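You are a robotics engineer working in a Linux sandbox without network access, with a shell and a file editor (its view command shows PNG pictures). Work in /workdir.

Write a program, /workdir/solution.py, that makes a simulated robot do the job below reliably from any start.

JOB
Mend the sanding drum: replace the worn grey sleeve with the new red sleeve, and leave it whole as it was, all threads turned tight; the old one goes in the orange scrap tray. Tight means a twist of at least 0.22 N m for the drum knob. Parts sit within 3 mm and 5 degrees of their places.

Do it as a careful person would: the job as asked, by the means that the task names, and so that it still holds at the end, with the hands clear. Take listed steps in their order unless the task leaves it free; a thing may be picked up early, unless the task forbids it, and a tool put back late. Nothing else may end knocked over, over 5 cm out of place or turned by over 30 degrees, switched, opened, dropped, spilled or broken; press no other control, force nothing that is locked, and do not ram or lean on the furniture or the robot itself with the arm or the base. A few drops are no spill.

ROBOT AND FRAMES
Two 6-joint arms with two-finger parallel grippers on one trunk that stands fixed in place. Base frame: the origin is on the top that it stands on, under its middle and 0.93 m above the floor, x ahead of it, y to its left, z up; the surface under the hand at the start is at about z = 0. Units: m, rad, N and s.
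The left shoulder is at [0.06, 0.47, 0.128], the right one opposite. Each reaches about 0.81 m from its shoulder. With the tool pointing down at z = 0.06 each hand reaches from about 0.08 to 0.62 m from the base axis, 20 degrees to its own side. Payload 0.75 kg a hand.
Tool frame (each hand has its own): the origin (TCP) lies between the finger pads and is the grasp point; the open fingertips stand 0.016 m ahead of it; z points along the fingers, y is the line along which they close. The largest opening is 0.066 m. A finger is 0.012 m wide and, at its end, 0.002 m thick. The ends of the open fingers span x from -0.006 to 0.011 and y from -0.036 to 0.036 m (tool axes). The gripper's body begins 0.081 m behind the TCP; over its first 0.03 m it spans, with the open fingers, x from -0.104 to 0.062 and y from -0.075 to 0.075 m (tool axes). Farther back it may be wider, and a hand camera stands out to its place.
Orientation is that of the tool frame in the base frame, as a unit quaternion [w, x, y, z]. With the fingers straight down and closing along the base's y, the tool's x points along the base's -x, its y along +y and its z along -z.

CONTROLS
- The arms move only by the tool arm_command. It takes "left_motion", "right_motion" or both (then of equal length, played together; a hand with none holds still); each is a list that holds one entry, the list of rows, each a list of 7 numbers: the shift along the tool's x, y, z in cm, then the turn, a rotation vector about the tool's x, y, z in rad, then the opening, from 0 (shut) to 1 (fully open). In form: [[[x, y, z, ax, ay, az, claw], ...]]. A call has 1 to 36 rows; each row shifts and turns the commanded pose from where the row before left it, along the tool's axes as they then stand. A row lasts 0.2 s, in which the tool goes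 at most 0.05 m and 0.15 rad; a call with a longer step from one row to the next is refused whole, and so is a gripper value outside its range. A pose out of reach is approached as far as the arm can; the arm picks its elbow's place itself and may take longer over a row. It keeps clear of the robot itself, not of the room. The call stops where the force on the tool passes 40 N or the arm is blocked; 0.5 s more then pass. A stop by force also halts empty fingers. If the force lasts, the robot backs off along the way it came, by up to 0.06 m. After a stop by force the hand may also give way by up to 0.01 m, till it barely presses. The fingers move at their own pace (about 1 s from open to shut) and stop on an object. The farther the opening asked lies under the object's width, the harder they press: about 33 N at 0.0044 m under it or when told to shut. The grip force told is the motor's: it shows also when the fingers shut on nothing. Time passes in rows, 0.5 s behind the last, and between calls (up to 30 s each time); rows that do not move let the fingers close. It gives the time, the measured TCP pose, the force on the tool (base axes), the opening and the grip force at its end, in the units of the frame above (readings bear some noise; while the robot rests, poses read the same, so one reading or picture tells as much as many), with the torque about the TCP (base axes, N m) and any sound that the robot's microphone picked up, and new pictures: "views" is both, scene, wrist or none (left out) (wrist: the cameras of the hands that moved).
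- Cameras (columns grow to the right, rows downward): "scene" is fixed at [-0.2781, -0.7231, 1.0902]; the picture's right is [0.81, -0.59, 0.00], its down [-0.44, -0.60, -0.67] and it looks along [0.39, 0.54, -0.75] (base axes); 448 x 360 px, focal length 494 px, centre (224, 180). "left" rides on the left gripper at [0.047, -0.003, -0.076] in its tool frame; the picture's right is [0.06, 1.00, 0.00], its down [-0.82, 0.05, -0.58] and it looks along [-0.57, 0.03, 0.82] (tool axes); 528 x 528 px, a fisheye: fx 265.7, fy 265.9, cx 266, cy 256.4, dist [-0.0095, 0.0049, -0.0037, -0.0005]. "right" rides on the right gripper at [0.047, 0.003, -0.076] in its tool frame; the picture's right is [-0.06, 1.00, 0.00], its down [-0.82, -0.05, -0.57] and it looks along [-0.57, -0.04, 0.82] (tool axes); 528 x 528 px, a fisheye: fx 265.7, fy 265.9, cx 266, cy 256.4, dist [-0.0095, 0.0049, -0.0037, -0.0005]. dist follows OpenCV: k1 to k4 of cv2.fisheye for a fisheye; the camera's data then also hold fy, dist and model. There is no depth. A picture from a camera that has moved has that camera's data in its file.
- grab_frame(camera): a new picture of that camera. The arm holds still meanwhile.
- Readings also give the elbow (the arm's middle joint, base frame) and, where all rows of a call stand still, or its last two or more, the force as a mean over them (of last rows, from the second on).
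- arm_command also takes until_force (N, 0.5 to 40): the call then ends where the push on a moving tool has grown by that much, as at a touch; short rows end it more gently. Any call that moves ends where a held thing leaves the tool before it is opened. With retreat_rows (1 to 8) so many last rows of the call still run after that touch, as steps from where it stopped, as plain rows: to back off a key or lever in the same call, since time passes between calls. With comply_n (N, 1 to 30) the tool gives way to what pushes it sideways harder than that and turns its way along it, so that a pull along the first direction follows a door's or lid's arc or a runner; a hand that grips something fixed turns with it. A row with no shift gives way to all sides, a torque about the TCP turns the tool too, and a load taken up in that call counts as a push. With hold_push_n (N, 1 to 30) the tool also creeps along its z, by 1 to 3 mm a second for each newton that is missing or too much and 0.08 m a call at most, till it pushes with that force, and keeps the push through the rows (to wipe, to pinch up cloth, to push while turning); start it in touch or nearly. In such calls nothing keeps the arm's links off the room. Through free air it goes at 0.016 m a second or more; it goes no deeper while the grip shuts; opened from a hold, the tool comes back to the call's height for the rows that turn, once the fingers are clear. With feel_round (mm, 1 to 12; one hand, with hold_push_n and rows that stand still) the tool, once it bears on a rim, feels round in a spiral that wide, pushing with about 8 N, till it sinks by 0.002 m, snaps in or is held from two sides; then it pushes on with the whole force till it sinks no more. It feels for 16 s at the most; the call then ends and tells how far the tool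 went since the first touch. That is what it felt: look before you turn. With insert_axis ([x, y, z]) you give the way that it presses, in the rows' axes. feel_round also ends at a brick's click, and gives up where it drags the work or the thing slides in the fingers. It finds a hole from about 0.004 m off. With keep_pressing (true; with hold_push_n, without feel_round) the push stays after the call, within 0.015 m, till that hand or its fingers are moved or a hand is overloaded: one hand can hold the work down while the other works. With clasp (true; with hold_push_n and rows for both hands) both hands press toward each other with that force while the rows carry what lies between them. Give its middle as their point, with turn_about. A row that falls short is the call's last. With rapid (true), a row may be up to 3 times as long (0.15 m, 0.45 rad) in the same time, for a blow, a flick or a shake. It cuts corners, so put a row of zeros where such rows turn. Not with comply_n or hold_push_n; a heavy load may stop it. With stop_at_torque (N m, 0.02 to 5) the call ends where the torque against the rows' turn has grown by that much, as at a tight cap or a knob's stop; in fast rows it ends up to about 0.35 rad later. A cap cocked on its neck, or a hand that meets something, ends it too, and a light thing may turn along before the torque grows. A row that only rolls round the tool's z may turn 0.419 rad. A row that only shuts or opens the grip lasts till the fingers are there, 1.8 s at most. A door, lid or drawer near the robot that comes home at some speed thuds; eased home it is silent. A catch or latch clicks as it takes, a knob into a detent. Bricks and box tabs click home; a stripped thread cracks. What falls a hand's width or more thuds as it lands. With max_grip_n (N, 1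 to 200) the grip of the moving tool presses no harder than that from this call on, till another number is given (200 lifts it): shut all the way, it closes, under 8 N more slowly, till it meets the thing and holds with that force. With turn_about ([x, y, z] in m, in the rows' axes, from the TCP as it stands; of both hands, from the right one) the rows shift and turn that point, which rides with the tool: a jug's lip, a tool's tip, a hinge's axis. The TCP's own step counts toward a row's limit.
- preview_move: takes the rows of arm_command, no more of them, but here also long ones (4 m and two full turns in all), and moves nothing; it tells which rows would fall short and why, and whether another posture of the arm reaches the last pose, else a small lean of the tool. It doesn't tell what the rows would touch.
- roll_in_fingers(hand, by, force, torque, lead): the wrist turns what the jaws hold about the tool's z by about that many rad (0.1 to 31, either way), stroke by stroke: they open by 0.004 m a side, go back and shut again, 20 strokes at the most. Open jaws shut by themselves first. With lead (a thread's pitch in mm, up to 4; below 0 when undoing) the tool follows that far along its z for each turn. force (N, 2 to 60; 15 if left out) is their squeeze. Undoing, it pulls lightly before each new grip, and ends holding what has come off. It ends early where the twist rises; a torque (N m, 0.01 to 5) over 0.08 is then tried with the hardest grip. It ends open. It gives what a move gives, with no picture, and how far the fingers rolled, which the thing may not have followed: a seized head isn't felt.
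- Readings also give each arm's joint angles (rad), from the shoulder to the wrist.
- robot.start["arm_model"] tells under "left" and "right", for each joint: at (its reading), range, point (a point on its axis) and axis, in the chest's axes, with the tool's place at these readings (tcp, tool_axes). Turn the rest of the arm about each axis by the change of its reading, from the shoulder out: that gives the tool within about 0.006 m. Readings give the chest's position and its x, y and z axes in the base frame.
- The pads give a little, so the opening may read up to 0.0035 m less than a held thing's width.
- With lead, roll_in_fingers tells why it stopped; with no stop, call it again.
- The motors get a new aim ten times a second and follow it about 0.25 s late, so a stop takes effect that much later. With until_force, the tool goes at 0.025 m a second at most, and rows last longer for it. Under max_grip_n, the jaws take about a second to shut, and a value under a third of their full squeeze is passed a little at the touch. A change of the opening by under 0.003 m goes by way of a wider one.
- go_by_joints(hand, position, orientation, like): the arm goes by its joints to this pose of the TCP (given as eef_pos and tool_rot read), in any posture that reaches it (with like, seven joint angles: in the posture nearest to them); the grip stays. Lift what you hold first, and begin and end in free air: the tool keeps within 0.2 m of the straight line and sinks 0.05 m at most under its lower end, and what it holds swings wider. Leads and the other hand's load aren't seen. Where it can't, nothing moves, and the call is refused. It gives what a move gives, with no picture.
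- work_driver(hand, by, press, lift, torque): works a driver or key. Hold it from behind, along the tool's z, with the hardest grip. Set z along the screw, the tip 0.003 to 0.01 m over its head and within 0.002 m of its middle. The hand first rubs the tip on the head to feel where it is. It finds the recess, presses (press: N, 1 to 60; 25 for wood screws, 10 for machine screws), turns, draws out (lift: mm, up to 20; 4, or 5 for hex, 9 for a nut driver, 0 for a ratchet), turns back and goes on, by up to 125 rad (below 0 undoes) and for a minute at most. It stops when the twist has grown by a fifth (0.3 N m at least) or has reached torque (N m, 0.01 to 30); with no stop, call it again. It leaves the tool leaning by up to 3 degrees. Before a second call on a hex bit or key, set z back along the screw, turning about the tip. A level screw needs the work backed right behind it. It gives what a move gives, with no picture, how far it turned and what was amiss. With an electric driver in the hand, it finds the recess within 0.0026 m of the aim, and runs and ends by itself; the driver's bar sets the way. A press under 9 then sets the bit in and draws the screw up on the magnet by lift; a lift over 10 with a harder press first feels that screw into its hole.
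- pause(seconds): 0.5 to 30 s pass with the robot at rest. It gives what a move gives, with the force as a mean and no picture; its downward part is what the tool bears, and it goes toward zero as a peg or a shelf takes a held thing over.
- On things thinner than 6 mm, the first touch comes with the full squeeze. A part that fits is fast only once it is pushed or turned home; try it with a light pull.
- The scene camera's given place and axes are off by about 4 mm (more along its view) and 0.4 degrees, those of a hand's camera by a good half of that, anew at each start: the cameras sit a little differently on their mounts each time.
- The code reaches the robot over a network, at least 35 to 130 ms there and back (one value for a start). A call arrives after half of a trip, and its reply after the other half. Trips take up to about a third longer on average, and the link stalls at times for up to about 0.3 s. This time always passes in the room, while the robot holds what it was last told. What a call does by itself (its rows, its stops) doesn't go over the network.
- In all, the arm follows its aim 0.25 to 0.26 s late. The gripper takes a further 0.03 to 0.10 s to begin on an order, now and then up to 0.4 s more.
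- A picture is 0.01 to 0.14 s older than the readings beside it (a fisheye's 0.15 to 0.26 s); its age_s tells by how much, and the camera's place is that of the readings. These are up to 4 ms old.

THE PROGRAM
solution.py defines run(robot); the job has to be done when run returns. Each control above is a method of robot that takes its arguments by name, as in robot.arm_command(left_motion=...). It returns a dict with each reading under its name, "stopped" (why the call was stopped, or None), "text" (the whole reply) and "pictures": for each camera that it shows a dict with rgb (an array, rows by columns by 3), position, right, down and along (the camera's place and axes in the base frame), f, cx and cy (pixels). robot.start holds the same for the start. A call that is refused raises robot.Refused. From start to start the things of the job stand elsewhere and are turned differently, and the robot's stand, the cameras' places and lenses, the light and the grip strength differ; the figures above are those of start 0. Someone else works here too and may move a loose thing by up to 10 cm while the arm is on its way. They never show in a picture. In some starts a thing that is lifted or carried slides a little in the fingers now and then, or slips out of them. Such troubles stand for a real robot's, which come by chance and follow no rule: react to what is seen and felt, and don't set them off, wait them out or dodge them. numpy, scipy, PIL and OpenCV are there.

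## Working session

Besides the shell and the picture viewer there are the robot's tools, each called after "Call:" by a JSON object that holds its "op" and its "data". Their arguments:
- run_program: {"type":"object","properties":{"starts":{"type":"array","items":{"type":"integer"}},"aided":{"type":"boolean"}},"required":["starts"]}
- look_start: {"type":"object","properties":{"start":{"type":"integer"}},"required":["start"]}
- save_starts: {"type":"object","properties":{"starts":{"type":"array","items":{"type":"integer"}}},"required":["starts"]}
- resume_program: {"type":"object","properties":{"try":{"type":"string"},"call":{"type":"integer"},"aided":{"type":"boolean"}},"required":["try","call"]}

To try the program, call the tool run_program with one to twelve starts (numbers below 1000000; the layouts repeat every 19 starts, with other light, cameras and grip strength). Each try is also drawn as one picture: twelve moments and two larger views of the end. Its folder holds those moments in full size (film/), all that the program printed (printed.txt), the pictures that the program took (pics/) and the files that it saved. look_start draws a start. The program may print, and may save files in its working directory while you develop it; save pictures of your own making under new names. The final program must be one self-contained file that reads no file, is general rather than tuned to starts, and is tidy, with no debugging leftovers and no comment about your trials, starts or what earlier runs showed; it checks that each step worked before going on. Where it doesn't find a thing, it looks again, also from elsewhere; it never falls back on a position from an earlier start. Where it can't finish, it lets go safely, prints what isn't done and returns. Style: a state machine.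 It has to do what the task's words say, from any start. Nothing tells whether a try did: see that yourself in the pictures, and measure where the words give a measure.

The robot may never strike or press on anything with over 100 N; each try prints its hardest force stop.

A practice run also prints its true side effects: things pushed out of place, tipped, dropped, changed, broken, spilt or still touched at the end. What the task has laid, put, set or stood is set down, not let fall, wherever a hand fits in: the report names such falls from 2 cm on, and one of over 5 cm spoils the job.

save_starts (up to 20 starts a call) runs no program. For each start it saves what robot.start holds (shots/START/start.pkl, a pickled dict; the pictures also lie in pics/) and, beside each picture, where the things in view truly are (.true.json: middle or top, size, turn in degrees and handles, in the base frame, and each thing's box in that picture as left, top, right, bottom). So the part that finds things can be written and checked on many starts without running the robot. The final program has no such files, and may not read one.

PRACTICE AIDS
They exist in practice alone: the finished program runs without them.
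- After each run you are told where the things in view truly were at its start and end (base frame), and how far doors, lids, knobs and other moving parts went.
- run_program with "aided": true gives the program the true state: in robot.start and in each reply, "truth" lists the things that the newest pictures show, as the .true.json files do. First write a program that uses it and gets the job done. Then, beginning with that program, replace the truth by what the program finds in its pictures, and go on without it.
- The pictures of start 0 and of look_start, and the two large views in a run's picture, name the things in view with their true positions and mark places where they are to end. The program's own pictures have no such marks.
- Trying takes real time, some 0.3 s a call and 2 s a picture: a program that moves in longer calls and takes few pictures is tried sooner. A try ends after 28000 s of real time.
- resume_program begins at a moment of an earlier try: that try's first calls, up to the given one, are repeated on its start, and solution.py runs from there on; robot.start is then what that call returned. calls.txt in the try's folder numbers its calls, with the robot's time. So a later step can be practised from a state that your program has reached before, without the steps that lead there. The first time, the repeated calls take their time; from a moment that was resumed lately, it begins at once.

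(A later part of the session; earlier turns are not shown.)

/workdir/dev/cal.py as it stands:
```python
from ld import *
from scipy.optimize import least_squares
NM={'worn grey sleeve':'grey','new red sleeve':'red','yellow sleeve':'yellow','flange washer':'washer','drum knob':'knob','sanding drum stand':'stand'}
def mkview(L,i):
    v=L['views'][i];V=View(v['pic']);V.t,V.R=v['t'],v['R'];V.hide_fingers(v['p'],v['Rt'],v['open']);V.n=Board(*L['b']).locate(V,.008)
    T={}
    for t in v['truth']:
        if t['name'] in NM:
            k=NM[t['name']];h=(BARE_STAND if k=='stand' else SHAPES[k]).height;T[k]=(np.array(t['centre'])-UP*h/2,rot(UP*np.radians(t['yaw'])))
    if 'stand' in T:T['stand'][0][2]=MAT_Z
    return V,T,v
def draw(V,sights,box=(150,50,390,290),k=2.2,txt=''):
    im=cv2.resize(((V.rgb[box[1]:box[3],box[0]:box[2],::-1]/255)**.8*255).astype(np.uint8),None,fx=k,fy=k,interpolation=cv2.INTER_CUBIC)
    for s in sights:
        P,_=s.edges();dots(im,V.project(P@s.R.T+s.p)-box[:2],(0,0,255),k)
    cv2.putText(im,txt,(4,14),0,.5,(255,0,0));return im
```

```bash
cd /workdir && cat src/5_job.py dev/hook.py
```

```text
# ---------------------------------------------------------------- the job

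HOME = np.array([0.33, 0.45, 0.29])     # of the left hand; the right one's is opposite
FIRST_LOOKS = ((0.26, 0.16), (0.34, 0.13))
FURTHER_LOOKS = ((0.2, 0.3), (0.42, 0.3))

SPANNER = 0.0375                        # opening that drives the knob's flats without dragging the stand
STROKE_START = 2.43                     # last joint's angle that leaves room for five sixths of a turn
LOOSE_RISE = 0.0063                     # the knob stands this far over its seat in its last turn of thread
TIGHT_PEAK, TIGHT_LASTING = 0.6, 0.28   # twist read as the wrist stops, and after the pads have settled
MOST_TROUBLES = 12


class Job:
    """The state machine. A state is a method that does one step, checks it and returns the next state."""

    def __init__(self, robot):
        self.robot = robot
        self.arms = [Arm(robot, side) for side in ('left', 'right')]
        self.arm = self.arms[0]         # the arm at work
        self.board = None
        self.things = {}                # pose of the stand, the tray and each part that is off the stand
        self.stack = self.wanted = None  # parts on the stand from below: now, and at the end
        self.part = self.leg = None     # what is being carried, and how
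        self.grip = None                # its pose in the tool frame while the fingers hold it
        self.threaded, self.tight = True, False
        self.strokes = self.steps = self.troubles = 0

    def run(self):
        state = self.find_board
        while state:
            try:
                state = state()
            except (Trouble, self.robot.Refused) as trouble:
                print(f'Trouble in {state.__name__}: {trouble}')
                self.troubles += 1
                state = self.recover if self.troubles <= MOST_TROUBLES else self.give_up

    # ------------------------------------------------------------ moving about

    def travel(self, arm, p, R):
        """Up to the height of travel, across, and down to the pose."""
        poses = [(at_height(arm.p, TRAVEL_Z), arm.R)] if arm.p[2] < TRAVEL_Z - 0.01 else []
        poses += [(at_height(p, TRAVEL_Z), R)] if p[2] < TRAVEL_Z else []
        arm.move(*poses, (p, R), step=0.012 if self.grip and arm is self.arm else 0.03)

    def go_home(self, arm):
        home = HOME * [1, arm.sign, 1]
        if np.linalg.norm(arm.p - home) > 0.03:
            self.travel(arm, home, down(0))

    def use(self, arm):
        """Put this arm to work, and the other out of its way."""
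        self.go_home(self.arms[arm is self.arms[0]])
        self.arm = arm

    def pose_to_put(self, p, R):
        """The tool's pose near R that sets the held part upright on the point p."""
        local_p, local_R = self.grip
        axis = R @ local_R[:, 2]
        R = rot(unit(np.cross(axis, UP)) * np.arccos(np.clip(axis[2], -1, 1))) @ R
        return p - R @ local_p, R

    def let_go(self):
        self.arm.jaws(HOLDS[self.part].opening)
        self.grip = None

    # ------------------------------------------------------------ seeing

    def look(self):
        return self.arm.look(self.board)

    def shape(self, name):
        return drum(self.stack) if name == 'stand' and self.stack is not None else SHAPES[name]

    def expect(self, view, name, front=()):
        """The thing at its last known pose, with what may hide it."""
        if name != 'stand' and 'stand' in self.things:
            front = [*front, self.expect(view, 'stand')]
        return Sighting(view, self.shape(name), *self.things.get(name, (np.zeros(3), np.eye(3))), front)

    def search(self, view, name, front=()):
        """The thing anywhere on the board where no other thing is, or None."""
        behind = self.expect(view, name, front).behind
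        taken = [(p, 0.07 if key == 'stand' else 0.035) for key, (p, _) in self.things.items()
                 if key != name and 'tray' not in (key, name)]
        for fit in find(view, SHAPES[name], self.board, behind):
            if fit.sure() and all(apart(fit.p, p) > room for p, room in taken):
                return Sighting(view, self.shape(name), fit.p, fit.R, behind).search_level(0.006, (0, 0.004))
        return None

    def sight(self, view, name, front=(), half=0.015):
        """The thing where it was or wherever it has gone to; its pose is noted."""
        expected = self.expect(view, name, front)
        fit = expected.search_level(half)
        if apart(fit.p, expected.p) > 0.6 * half:
            fit = fit.search_level(0.015)
        if not fit.sure():
            fit = self.search(view, name, front)
        if fit is None or not fit.sure():
            raise Trouble(f'the {name} is not where it was')
        self.things[name] = at_height(fit.p, expected.p[2]), rot(UP * np.arctan2(fit.R[1, 0], fit.R[0, 0]))
        return fit

    def anything_moved(self, view, near, front=()):
        """Look at the things around a point; tells whether one has left its place."""
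        moved = False
        for name, (p, _) in list(self.things.items()):
            if apart(p, near) < 0.2 and self.expect(view, name, front).exposed() > 0.6:
                moved |= apart(self.sight(view, name, front).p, p) > 0.015
        return moved

    def knob_on(self, stand):
        """The knob on the stand, and how far it stands over its seat; None if it is not there."""
        guess = Sighting(stand.view, SHAPES['knob'], stand.on_axis(SEATS[3] + 0.004))
        fit = guess.search(grid(span(0.001, 0.0005), span(0.001, 0.0005), span(0.006, 0.0015)),
                           np.outer(span(0.5, 0.1), UP), [0.0005, 0.0005, 0.004, 0.01, 0.01, 0.1])
        return (fit, fit.p[2] - stand.p[2] - SEATS[3]) if fit.sure() else (None, None)

    def sight_part(self, view, half):
        """Where the part to be taken stands, on the board or on the stand, and how it is turned."""
        if self.part not in self.stack:
            fit = self.sight(view, self.part, half=half)
            return fit.p, fit.R
        stand = self.sight(view, 'stand', half=half)
        if self.part != 'knob':
            return stand.on_axis(SEATS[self.stack.index(self.part)]), np.eye(3)
        knob, rise = self.knob_on(stand)
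        if knob is None:
            raise Trouble('the knob is not on the stand')
        return stand.on_axis(SEATS[3] + rise), knob.R

    def see_held(self, view):
        """The part in the fingers; its pose in the tool frame is noted."""
        arm, shape = self.arm, SHAPES[self.part]
        if abs(arm.opening - HOLDS[self.part].width) > 0.007:
            raise Trouble(f'the {self.part} has left the fingers')
        guess = Sighting(view, shape, arm.p + arm.R @ self.grip[0], arm.R @ self.grip[1])
        sight_axes = arm.R @ rot([0, -0.46, 0])
        for far in (1, 2.5):
            shifts = grid(span(0.007 * far, 0.0006), span(0.0006, 0.0006), span(0.008 * far, 0.002))
            fit = guess.search(shifts @ sight_axes.T, np.outer(span(0.24 * far, 0.06), arm.R[:, 1]),
                               [0.004, 0.001, 0.004, 0.02, 0.15, 0.1 if shape.period else 1e-4], arm.R)
            if fit.agree > 0.62:
                self.grip = (fit.p - arm.p) @ arm.R, arm.R.T @ fit.R
                return fit
        raise Trouble(f'the {self.part} does not sit right in the fingers')

    def held_over_stand(self):
        """The stand, and where the held part's underside is from the middle of the stand's foot."""
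        view = self.look()
        held = self.see_held(view)
        stand = self.sight(view, 'stand', [held], half=0.006)
        height = held.p[2] - stand.p[2]
        return stand, held.p - stand.on_axis(height) + UP * height

    # ------------------------------------------------------------ states: finding things

    def find_board(self):
        """Look from above with both hands, and fix the board where the two arms agree it is."""
        shots = []
        for arm in self.arms:
            arm.calibrate(self.robot.start['pictures'][arm.side])
        for looks in (FIRST_LOOKS, FURTHER_LOOKS):
            for arm in self.arms:
                self.use(arm)
                arm.jaws(arm.WIDEST)
                for x, y in looks:
                    self.travel(arm, np.array([x, y * arm.sign, HOME[2]]), down(0))
                    picture = arm.snap()
                    arm.calibrate(picture)
                    shots.append((arm, picture, arm.read_p, arm.read_R, arm.opening))

            def locate_all(board):
                views = [arm.view_from(*shot) for arm, *shot in shots]
                return np.array([board.locate(view, 0.07) for view in views]), views, board

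            boards = [board for arm, *shot in shots for board in Board.search(arm.view_from(*shot))[:2]]
            counts, views, board = max(map(locate_all, boards), key=lambda found: found[0].sum())
            good = np.flatnonzero(counts > 140)
            if {shots[k][0] for k in good} == set(self.arms):
                break
        else:
            raise Trouble('the kit board is not in sight')
        seen = np.array([complex(*shots[k][0].tool_in(views[k])[0][:2]) for k in good])
        read = np.array([complex(*shots[k][2][:2]) for k in good])
        turn = np.angle(np.vdot(seen - seen.mean(), read - read.mean()))
        centre = read.mean() + (complex(*board.p[:2]) - seen.mean()) * np.exp(1j * turn)
        counts, views, self.board = locate_all(Board(centre.real, centre.imag, board.yaw + turn))
        for k in good[np.argsort(counts[good])]:
            shots[k][0].adopt(views[k], *shots[k][2:4])
        return self.survey

    def overviews(self):
        """Views from above the board's middle, its near side and its far side, by each hand in turn."""
        for x, y in ((-0.01, 0.15), (0.09, 0.17), (-0.08, 0.1), (0.02, 0.3)):
            for arm in sorted(self.arms, key=lambda arm: arm is not self.arm):
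                self.use(arm)
                p = at_height(self.board.p + [x, y * arm.sign, 0], HOME[2])
                self.travel(arm, np.maximum(p, [0.19, -1, 0]), down(0))
                yield self.look()

    def read_stack(self, stand):
        """Which parts are on the stand, judged among the stacks that can be there now."""
        if self.stack is None:
            stacks = [[*pair, 'washer'] for pair in (('grey', 'yellow'), ('yellow', 'grey'))]
        else:
            below = [name for name in self.stack if name != self.part]
            level = len(below)
            fits_on = self.part in (SLEEVES if level < 2 else self.wanted[level:level + 1])
            stacks = [stack[:3] for stack in [below] + [below + [self.part]] * fits_on]
        fits = [Sighting(stand.view, drum(stack), stand.p).search_level(0.003) for stack in stacks]
        fit, stack = max(zip(fits, stacks), key=lambda pair: pair[0].score())
        if len(stack) == 3:
            covered = Sighting(stand.view, drum(stack + ['knob']), stand.p).search_level(0.003)
            if self.knob_on(covered)[0]:
                return stack + ['knob']
        return stack

    def survey(self):
        """Find the stand, what is on it, the tray and all loose parts."""
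        self.things, stack = {}, None
        for view in self.overviews():
            if stack is None:
                known, self.stack = self.stack, None
                stand = self.search(view, 'stand')
                self.stack = known
                if stand is None or not 0.08 < apart(stand.p, view.t) < 0.25 or stand.exposed() < 0.9:
                    continue
                self.things['stand'] = at_height(stand.p, MAT_Z), np.eye(3)
                stack = self.stack = self.read_stack(stand)
                self.wanted = self.wanted or [name.replace('grey', 'red') for name in stack[:3]] + ['knob']
            missing = [name for name in SHAPES if name not in self.things and name not in stack]
            for name in missing:
                fit = self.search(view, name)
                if fit and fit.exposed() > 0.8:
                    self.things[name] = at_height(fit.p, MAT_Z), fit.R
            if all(name in self.things for name in missing):
                return self.plan
        raise Trouble('not all things are in sight')

    # ------------------------------------------------------------ states: carrying parts

    def scrapped(self):
        tray_p, tray_R = self.things['tray']
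        return 'grey' in self.things and np.all(np.abs((self.things['grey'][0] - tray_p) @ tray_R)[:2] < [0.04, 0.03])

    def place_of(self, name):
        """A part's place, and the thing that it lies within."""
        if name in self.stack:
            return self.things['stand'][0] + UP * SEATS[self.stack.index(name)], 'stand'
        return self.things[name][0], None

    def plan(self):
        """Choose the next part and its way: down to the worn sleeve, that into the tray, then up again."""
        self.steps += 1
        if self.steps > 60:
            return self.give_up
        level = len(self.stack)
        in_order = self.stack == self.wanted[:level]
        if not self.grip:
            if not in_order:
                self.part = self.stack[-1]
            elif not self.scrapped():
                self.part = 'grey'
            elif level < len(self.wanted):
                self.part = self.wanted[level]
            elif self.tight:
                return self.inspect
            else:
                self.part = 'knob'
        name = self.part
        if name == 'grey':
            goal = self.things['tray'][0], 'tray'
        else:
            goal = self.things['stand'][0] + UP * SEATS[self.wanted.index(name)], 'stand'
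        direct = name == 'grey' or (in_order and self.scrapped() and self.wanted.index(name) in (level, level - 1))
        planner = Planner(self.arms, self.board, self.things, name)
        if self.grip:
            self.leg = planner.route(goal, goal, direct, (self.arm, self.leg.lean))
            return self.deliver
        self.leg = planner.route(self.place_of(name), goal, direct)
        self.use(self.leg.arm)
        self.strokes = 0
        if name == 'knob' and name in self.stack:
            return self.screw if in_order else self.unscrew
        return self.fetch

    def come_over(self, R):
        """Bring the open hand high over the part; tells whether all is still where it was."""
        self.arm.jaws(HOLDS[self.part].opening)
        place = self.place_of(self.part)[0]
        self.travel(self.arm, at_height(grasp_point(self.part, place, R), TRAVEL_Z), R)
        return not self.anything_moved(self.look(), place)

    def close_in(self, R):
        """Lower the open fingers to just over the part, look again, and go down round it."""
        arm, name = self.arm, self.part
        place = self.place_of(name)[0]
        over = UP * (SHAPES[name].height - HOLDS[name].height + 0.013 + 0.008 * (name == 'knob' and name in self.stack))
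        arm.move((grasp_point(name, place, R) + over, R))
        p, turned = self.sight_part(self.look(), 0.008)
< truncated lines 305-313 >
...(arm.p[2] - goal[2]) > 0.004:
            raise Trouble(f'the fingers do not get down round the {name}')
        return p, turned

    @staticmethod
    def square_to(knob_R, R):
        """The tool's turn near R at which the fingers meet two flats of the knob."""
        return rot(UP * wrap(np.arctan2(knob_R[1, 0], knob_R[0, 0]) - yaw_of(R), np.pi / 3)) @ R

    def take_hold(self, p, turned):
        """Shut the fingers on the part that stands at p."""
        arm = self.arm
        arm.jaws(0)
        if abs(arm.opening - HOLDS[self.part].width) > 0.004:
            raise Trouble(f'the fingers have missed the {self.part}')
        local_p = (p - arm.p) @ arm.R
        local_R = arm.R.T @ turned
        self.grip = local_p - [0, (local_p + local_R @ SHAPES[self.part].middle)[1], 0], local_R

    def fetch(self):
        R = down(self.leg.yaw_from, self.leg.lean)
        if not self.come_over(R):
            return self.plan
        self.take_hold(*self.close_in(R))
        return self.lift

    def lift(self):
        """Raise the part straight up, off the stand or the board, and see that it has come along."""
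        arm, name = self.arm, self.part
        on_stand = name in self.stack
        top = MAT_Z + (CORE_TOP if name in SLEEVES else STUD_TOP) + 0.01 if on_stand else MAT_Z + 0.015
        R = arm.R
        arm.move((at_height(arm.p, top - (R @ self.grip[0])[2]), R), step=0.005)
        held = self.see_held(self.look())
        if held.p[2] < top - 0.007:
            raise Trouble(f'the {name} does not come up')
        if on_stand:
            self.stack = self.stack[:-1]
            self.tight = False
        self.things.pop(name, None)
        return self.deliver

    def target(self):
        to = self.leg.to
        return self.things[to][0] + UP * 0.004 * (to == 'tray') if isinstance(to, str) else to

    def deliver(self):
        """Carry the part to high over its place, and see that the place is as it was."""
        place = self.target()
        p, R = self.pose_to_put(place, down(self.leg.yaw_to, self.leg.lean))
        if self.part == 'knob' and self.bound_for('stand'):
            p, R = self.pose_to_put(place, down(self.arm.bearing(place) + STROKE_START))
        self.travel(self.arm, at_height(p, TRAVEL_Z), R)
        view = self.look()
        if self.anything_moved(view, place, [self.see_held(view)]):
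            return self.plan
        self.put_R = R
        return self.fit if self.bound_for('stand') else self.set_down

    def bound_for(self, name):
        return isinstance(self.leg.to, str) and self.leg.to == name

    def set_down(self):
        """Stand the part on the board or in the tray, and see that it stands there."""
        arm, name, place = self.arm, self.part, self.target()
        arm.move(self.pose_to_put(place + UP * 0.012, self.put_R), step=0.012)
        self.see_held(self.look())
        arm.settle(*self.pose_to_put(place + UP * 0.008, self.put_R), within=0.004, tries=2)
        p, R = self.pose_to_put(place, self.put_R)
        arm.move((at_height(arm.p, p[2] - 0.001), R), step=0.003, touching=True)
        self.things[name] = at_height(arm.p + arm.R @ self.grip[0], place[2]), np.eye(3)
        self.let_go()
        arm.move((arm.p + UP * 0.06, arm.R), step=0.012)
        self.sight(self.look(), name, half=0.008)
        return self.plan

    def fit(self):
        """Line the part up with the stand's axis and slide it down to its seat."""
        arm, name = self.arm, self.part
        entry = CORE_TOP if name in SLEEVES else STUD_TOP
        within = 0.0013 if name in SLEEVES else 0.0007
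        hover = self.pose_to_put(self.things['stand'][0] + UP * (entry + 0.005), self.put_R)
        for _ in range(5):
            arm.move((hover[0] + UP * 0.002, hover[1]), step=0.008)
            for _ in range(4):
                arm.settle(*hover, within=within)
                stand, offset = self.held_over_stand()
                hover = self.pose_to_put(stand.on_axis(entry + 0.003), self.put_R)
                upright = tilt_of(arm.R @ self.grip[1]) < 0.04 or arm.spare(*hover) < 0
                if np.hypot(*offset[:2]) < 1.3 * within and offset[2] < entry + 0.006 and upright:
                    break
            arm.move((at_height(arm.p, hover[0][2] - 0.0105), hover[1]), step=0.002, touching=True)
            stand, offset = self.held_over_stand()
            if offset[2] < entry - (0.002 if name == 'knob' else 0.0035):
                break
        else:
            raise Trouble(f'the {name} does not go onto the stand')
        if name == 'knob':
            self.stack = self.stack + [name]
            self.strokes = 0
            return self.screw
        seat = SEATS[len(self.stack)]
        for _ in range(3):
            arm.move(self.pose_to_put(stand.on_axis(seat - 0.001), self.put_R), step=0.004, touching=True)
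            stand, offset = self.held_over_stand()
            if offset[2] < seat + 0.002:
                break
        else:
            raise Trouble(f'the {name} does not go down to its seat')
        self.stack = self.stack + [name]
        self.let_go()
        arm.move((at_height(arm.p, TRAVEL_Z), arm.R), step=0.012)
        self.sight(self.look(), 'stand', half=0.006)
        return self.plan

    # ------------------------------------------------------------ states: the knob

    def reach_knob(self, way):
        """Set the open fingers round the knob, wound back to turn it that way; returns its place and rise."""
        arm = self.arm
        self.strokes += 1
        if self.strokes > 20:
            raise Trouble('the knob turns without end')
        stand_p = self.things['stand'][0]
        if apart(arm.p, stand_p) > 0.008 or arm.p[2] > MAT_Z + SEATS[3] + 0.045:
            while not self.come_over(down(0)):
                pass
            arm.roll(arm.q[5] - way * STROKE_START)
            p, turned = self.close_in(down(yaw_of(arm.R)))
        else:
            self.let_go()
            arm.roll(arm.q[5] - way * STROKE_START)
            p, turned = self.sight_part(self.look(), 0.005)
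            R = self.square_to(turned, down(yaw_of(arm.R)))
            arm.settle(grasp_point('knob', p, R), R, within=0.0008)
        return p, turned, p[2] - MAT_Z - SEATS[3]

    def unscrew(self):
        """One stroke that undoes the knob; at the thread's end with a firm hold and a try to lift it."""
        arm = self.arm
        p, turned, rise = self.reach_knob(-1)
        last = rise > LOOSE_RISE or self.strokes > 7
        if last:
            self.take_hold(p, turned)
        else:
            arm.jaws(SPANNER)
        stopped = arm.roll(arm.q[5] - arm.ROLL_LIMIT, step=0.3, stop_at_torque=0.7)
        if stopped:
            raise Trouble(f'the knob does not turn: {stopped}')
        if last:
            low = arm.p, arm.R
            arm.move((arm.p + UP * 0.008, arm.R), step=0.002, touching=True)
            self.stack = self.stack[:3]
            offset = self.held_over_stand()[1]
            self.stack = self.stack + ['knob']
            if offset[2] > SEATS[3] + 0.0115:
                return self.lift
            arm.move(low, step=0.002)
        return self.unscrew

    def screw(self):
        """One stroke that runs the knob down; till the thread has taken, with a firm hold and a light push."""
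        arm = self.arm
        if not self.grip or arm.q[5] < 0:
            p, turned, rise = self.reach_knob(1)
            if rise > LOOSE_RISE:
                self.take_hold(p, turned)
                arm.move((arm.p - UP * 0.003, arm.R), step=0.002, touching=True)
            else:
                arm.jaws(SPANNER)
        for _ in range(6):
            if not arm.roll(arm.q[5] + arm.ROLL_LIMIT, step=0.3, stop_at_torque=0.22):
                return self.screw
            if arm.torque > 0.2:
                return self.tighten
        raise Trouble('the knob keeps catching')

    def tighten(self):
        """Turn the seated knob on in small steps till the twist is well over what is asked."""
        arm = self.arm
        p, turned, rise = self.reach_knob(1)
        if rise > 0.003:
            return self.screw
        self.take_hold(p, turned)
        width = arm.opening
        while arm.q[5] > 0.2 - arm.ROLL_LIMIT and not self.tight:
            if arm.roll(0.12, step=0.06):
                raise Trouble('the wrist is stopped')
            first, slipping = arm.torque, arm.opening > width + 0.002
            if first > TIGHT_PEAK or slipping:
                arm.wait(12)
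                self.tight = arm.torque > TIGHT_LASTING or first > 1.25 * TIGHT_PEAK or slipping and first > 0.4
                if slipping:
                    break
        self.let_go()
        return self.plan if self.tight else self.tighten

    # ------------------------------------------------------------ states: the end

    def inspect(self):
        """See that the drum is whole with its knob down, and that the worn sleeve is in the tray."""
        arm = self.arm
        arm.move((at_height(arm.p, TRAVEL_Z), arm.R), step=0.012)
        knob, rise = self.knob_on(self.sight(self.look(), 'stand'))
        if knob is None or rise > 0.0025:
            self.tight = False
            raise Trouble('the knob is not down on its seat')
        for view in self.overviews():
            if min(self.expect(view, name).exposed() for name in ('tray', 'grey')) > 0.8:
                self.sight(view, 'tray')
                self.sight(view, 'grey')
                break
        return self.finish if self.scrapped() else self.plan

    def finish(self):
        for arm in self.arms:
            self.go_home(arm)
        print('Done: the drum has its new sleeve, the knob is tight and the worn sleeve is in the tray.')

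    def recover(self):
        """Get clear, and take stock anew."""
        if self.board is None:
            return self.find_board
        arm = self.arm
        if self.grip:
            try:
                self.see_held(self.look())
                if self.part not in self.stack:
                    return self.plan
            except Trouble:
                pass
        if self.part:
            self.let_go()
        arm.move((at_height(arm.p, max(arm.p[2], TRAVEL_Z)), arm.R), step=0.012)
        arm.jaws(arm.WIDEST)
        return self.survey

    def give_up(self):
        print('Not done.')


def run(robot):
    Job(robot).run()


# ---- dev hook
import pickle,time as _time,traceback,builtins
np.set_printoptions(linewidth=220,suppress=True,precision=4)
_f=open('log.txt','w');_L=dict(views=[]);_T={};_t0=_time.time();_now=[0]
_NM={'worn grey sleeve':'grey','new red sleeve':'red','yellow sleeve':'yellow','flange washer':'washer','drum knob':'knob','sanding drum stand':'stand','orange scrap tray':'tray','sanding drum kit board':'board'}
def note(*a): _f.write(' '.join(str(i) for i in a)+'\n');_f.flush()
def print(*a): note('##',*a);builtins.print(*[str(x)[:150] for x in a])
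def mm(v): return (np.asarray(v)*1000).round(1).tolist()
def _wrap(cls,name,after,before=None):
    f=getattr(cls,name)
    def g(self,*a,**k):
        if before:before(self,*a,**k)
        r=f(self,*a,**k);after(self,r,*a,**k);return r
    g.__name__=name;setattr(cls,name,g)
def _read(self,r,reply):
    _now[0]=reply['time'];self.F=reply[self.side+'_wrist_force']
    if reply.get('stopped'):note('   STOP',reply['stopped'][:130],self.F,round(self.torque,2))
    _truth(reply)
def _truth(reply):
    if reply.get('truth'):
        for t in reply['truth']:
            k=_NM.get(t['name'])
            if k:
                o=_T.get(k);_T[k]=t
                if o and (np.linalg.norm(np.subtract(o['centre'],t['centre']))>.012 or abs(o['tilt']-t['tilt'])>8) and not(_J[0] and _J[0].part==k and _J[0].grip):note('   TRUTH',k,o['centre'],o['tilt'],'->',t['centre'],t['tilt'])
    for w in('sound','heard','microphone'):
        for l in reply.get('text','').split('\n'):
            if w in l:note('   SOUND',l[:120])
_J=[None]
_wrap(Arm,'read',_read)
def _snap(self):
    r=self.robot.grab_frame(camera=self.side);_truth(r);return r['pictures'][self.side]
Arm.snap=_snap
def _loc(self,n,view,doubt): view.n=n
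_wrap(Board,'locate',_loc)
def _look(self,V,board):
    J=_J[0];_L['views'].append(dict(h=self.side,pic=V.lens,R=V.R,t=V.t,p=self.p,Rt=self.R,open=self.opening,truth=list(_T.values()),things=dict(J.things),stack=J.stack,grip=J.grip,part=J.part,tag=J.tag,mat=V.mat));_L['b']=[*board.p[:2],board.yaw]
    V.i=len(_L['views'])-1
    note(f'  [{V.i}] t{_now[0]:.0f}',self.side[0],'n',V.n,'p',mm(self.p),'ax',np.degrees(self.R[:2,2]).round(1),'yaw',round(np.degrees(yaw_of(self.R))),'off',mm(self.shift),np.degrees(self.twist).round(1),'o',self.opening,'F',self.F,'elb',self.q[2])
_wrap(Arm,'look',_look)
def _true(k):
    t=_T.get(k);b=_T.get('board');J=_J[0]
    if not t or not b:return None
    Q=rot(UP*wrap(J.board.yaw-np.radians(b['yaw']),np.pi));return Q@(np.array(t['centre'])-at_height(b['centre'],0))+at_height(J.board.p,0)
def _desc(k,f):
    if f is None:return f'{k} None'
    c=_true(k);e='' if c is None else f"err {mm(f.on_axis({'stand':.0675,'tray':.014}.get(k,f.shape.height/2))-c)} T{_T[k]['centre']} {_T[k]['yaw']} tilt {_T[k]['tilt']}"
    return f"{k} {f.agree:.2f} { {str(a):round(float(b[0]),2) for a,b in f.colours().items()} } x{f.exposed():.2f} {mm(f.p)} tilt {np.degrees(tilt_of(f.R)):.0f} {e}"
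_wrap(Job,'sight',lambda s,f,v,k,*a,**kw:note('      sight',_desc(k,f)))
_wrap(Job,'search',lambda s,f,v,k,*a,**kw:note('      SEARCH',_desc(k,f)))
_wrap(Job,'see_held',lambda s,f,v:note('      held',_desc(s.part,f),'in tool',mm(s.grip[0])))
_wrap(Job,'knob_on',lambda s,r,st:note('      on',_desc('knob',r[0]),'rise',r[1] and mm(r[1])))
_wrap(Job,'held_over_stand',lambda s,r:note('      offset',mm(r[1])))
_wrap(Job,'read_stack',lambda s,r,st:note('      stack',r))
_wrap(Planner,'route',lambda s,L,*a,**k:note('      leg',s.name,L.arm.side,f'c{L.cost:.1f} lean {L.lean}',np.degrees([L.yaw_from,L.yaw_to]).round(),L.to))
_wrap(Arm,'roll',lambda s,r,a,**k:note('      roll',round(a,2),'j6',s.q[5],'T',round(s.torque,2),'o',s.opening,'p',mm(s.p)))
_wrap(Arm,'jaws',lambda s,r,w:note('      jaws',w,s.opening,'p',mm(s.p)))
_wrap(Arm,'wait',lambda s,r,n=3:n>3 and note('      wait T',round(s.torque,2)))
def _state(name):
    f=getattr(Job,name)
    def g(self):
        self.tag=name;note(f'== {name} {self.part} t={_now[0]:.0f} real={_time.time()-_t0:.0f}');return f(self)
    g.__name__=name;setattr(Job,name,g)
for _n in 'find_board survey plan fetch lift deliver set_down fit unscrew screw tighten inspect finish recover give_up'.split()+[n for n in ('right_up',) if hasattr(Job,n)]:_state(_n)
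def run(robot):
    J=Job(robot);_J[0]=J
    try:J.run()
    except Exception:note(traceback.format_exc());builtins.print(traceback.format_exc()[-600:])
    finally:
        _L['mounts']={a.side:(a.mount_t,a.mount_R) for a in J.arms};pickle.dump(_L,open('log.pkl','wb'))
```

```bash
cd /workdir && sed -n 298,320p src/5_job.py; ls runs; cat dev/show.py; cat dev/v10.py; cat dev/v8.py | head -50
```

```text
    def close_in(self, R):
        """Lower the open fingers to just over the part, look again, and go down round it."""
        arm, name = self.arm, self.part
        place = self.place_of(name)[0]
        over = UP * (SHAPES[name].height - HOLDS[name].height + 0.013 + 0.008 * (name == 'knob' and name in self.stack))
        arm.move((grasp_point(name, place, R) + over, R))
        p, turned = self.sight_part(self.look(), 0.008)
        if apart(p, place) > 0.015:
            raise Trouble(f'the {name} has moved')
        if name == 'knob':
            R = self.square_to(turned, R)
        goal = grasp_point(name, p, R)
        arm.settle(goal + over - UP * 0.002, R, within=0.002, tries=3)
        arm.move((goal, R), step=0.006)
        arm.settle(goal, R, within=0.001)
        if abs(arm.p[2] - goal[2]) > 0.004:
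            raise Trouble(f'the fingers do not get down round the {name}')
        return p, turned

    @staticmethod
    def square_to(knob_R, R):
        """The tool's turn near R at which the fingers meet two flats of the knob."""
        return rot(UP * wrap(np.arctan2(knob_R[1, 0], knob_R[0, 0]) - yaw_of(R), np.pi / 3)) @ R
002_start7
003_start7
004_start7
005_start7
006_start7
007_start7
008_start7
009_start7
010_start7
011_start7
012_start7
013_start7
014_start7
015_start7
import sys,glob;from common import *;from plot import grid
d=sorted(glob.glob(f'../runs/{int(sys.argv[1]):03d}_*'))[0];L=pickle.load(open(d+'/log.pkl','rb'))
idx=[int(i) for i in sys.argv[2].split(',')];box=eval(sys.argv[3]) if len(sys.argv)>3 else (0,0,528,400);k=float(sys.argv[4]) if len(sys.argv)>4 else 1
ims=[]
for i in idx:
    v=L['views'][i];im=((v['pic']['rgb'][box[1]:box[3],box[0]:box[2],::-1]/255)**.75*255).astype(np.uint8);im=cv2.resize(im,None,fx=k,fy=k,interpolation=cv2.INTER_CUBIC if k>1 else cv2.INTER_AREA)
    cv2.putText(im,f"{i} {v['tag']}",(4,14),0,.5,(0,0,255));ims.append(im)
cv2.imwrite('z.png',grid(ims,min(len(ims),max(1,1600//ims[0].shape[1]))))
from v8 import *
ims=[]
for s in range(19):
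  T=truth(s)
  if "sanding drum kit board" not in T:continue
  for h in('left','right'):
    V,B,T=startview(s,h)
    if V.n<150:continue
    t=T['orange scrap tray'];beh=[Sighting(V,SHAPES['stand'],at_height(T['sanding drum stand']['centre'],MAT_Z))]
    F=find(V,SHAPES['tray'],B,beh)
    print(s,h[0],round(apart(V.t,t['centre']),2),' '.join(f"{f.agree:.2f}/{f.match()[0]:.2f}@{apart(f.p,t['centre'])*1000:.0f}" for f in F[:3]))
    if h=='left' and s in(2,4,11,16,7,9):
        S=Sighting(V,SHAPES['tray'],at_height(t['centre'],MAT_Z),rot(UP*np.radians(t['yaw'])),beh);c=V.project(S.p+UP*.02).astype(int).clip(60,460);ims.append(draw(V,[S],(c[0]-60,c[1]-60,c[0]+60,c[1]+60),4,str(s)))
cv2.imwrite('z.png',sheet(ims[:6],3))
from cal import *
def startview(s,h):
    st=start(s);T=truth(s);b=T['sanding drum kit board'];B=Board(*b['centre'][:2],np.radians(b['yaw']))
    p,R,o=np.array(st[h+'_eef_pos']),quat(st[h+'_tool_rot']),st[h+'_opening']
    mt,mR,q=View(st['pictures'][h]).fit_mount(p,R,o)
    V=View(st['pictures'][h]);V.t,V.R=p+R@mt,R@mR;V.hide_fingers(p,R,o);V.n=B.locate(V,.07)
    return V,B,T
if __name__=='__main__':
  ims=[]
  for s in (0,3,7,9,14,15,16,1,2,4):
    if "sanding drum kit board" not in truth(s):continue
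    V,B,T=startview(s,'right');t=T['orange scrap tray'];S=Sighting(V,SHAPES['tray'],at_height(t['centre'],MAT_Z),rot(UP*np.radians(t['yaw'])))
    c=V.project(S.p+UP*.02).astype(int).clip(80,440);print(s,V.n,S.colours())
    if V.n>170:ims.append(draw(V,[S],(c[0]-80,c[1]-80,c[0]+80,c[1]+80),3,str(s)))
  cv2.imwrite('z.png',sheet(ims[:6],3))
```

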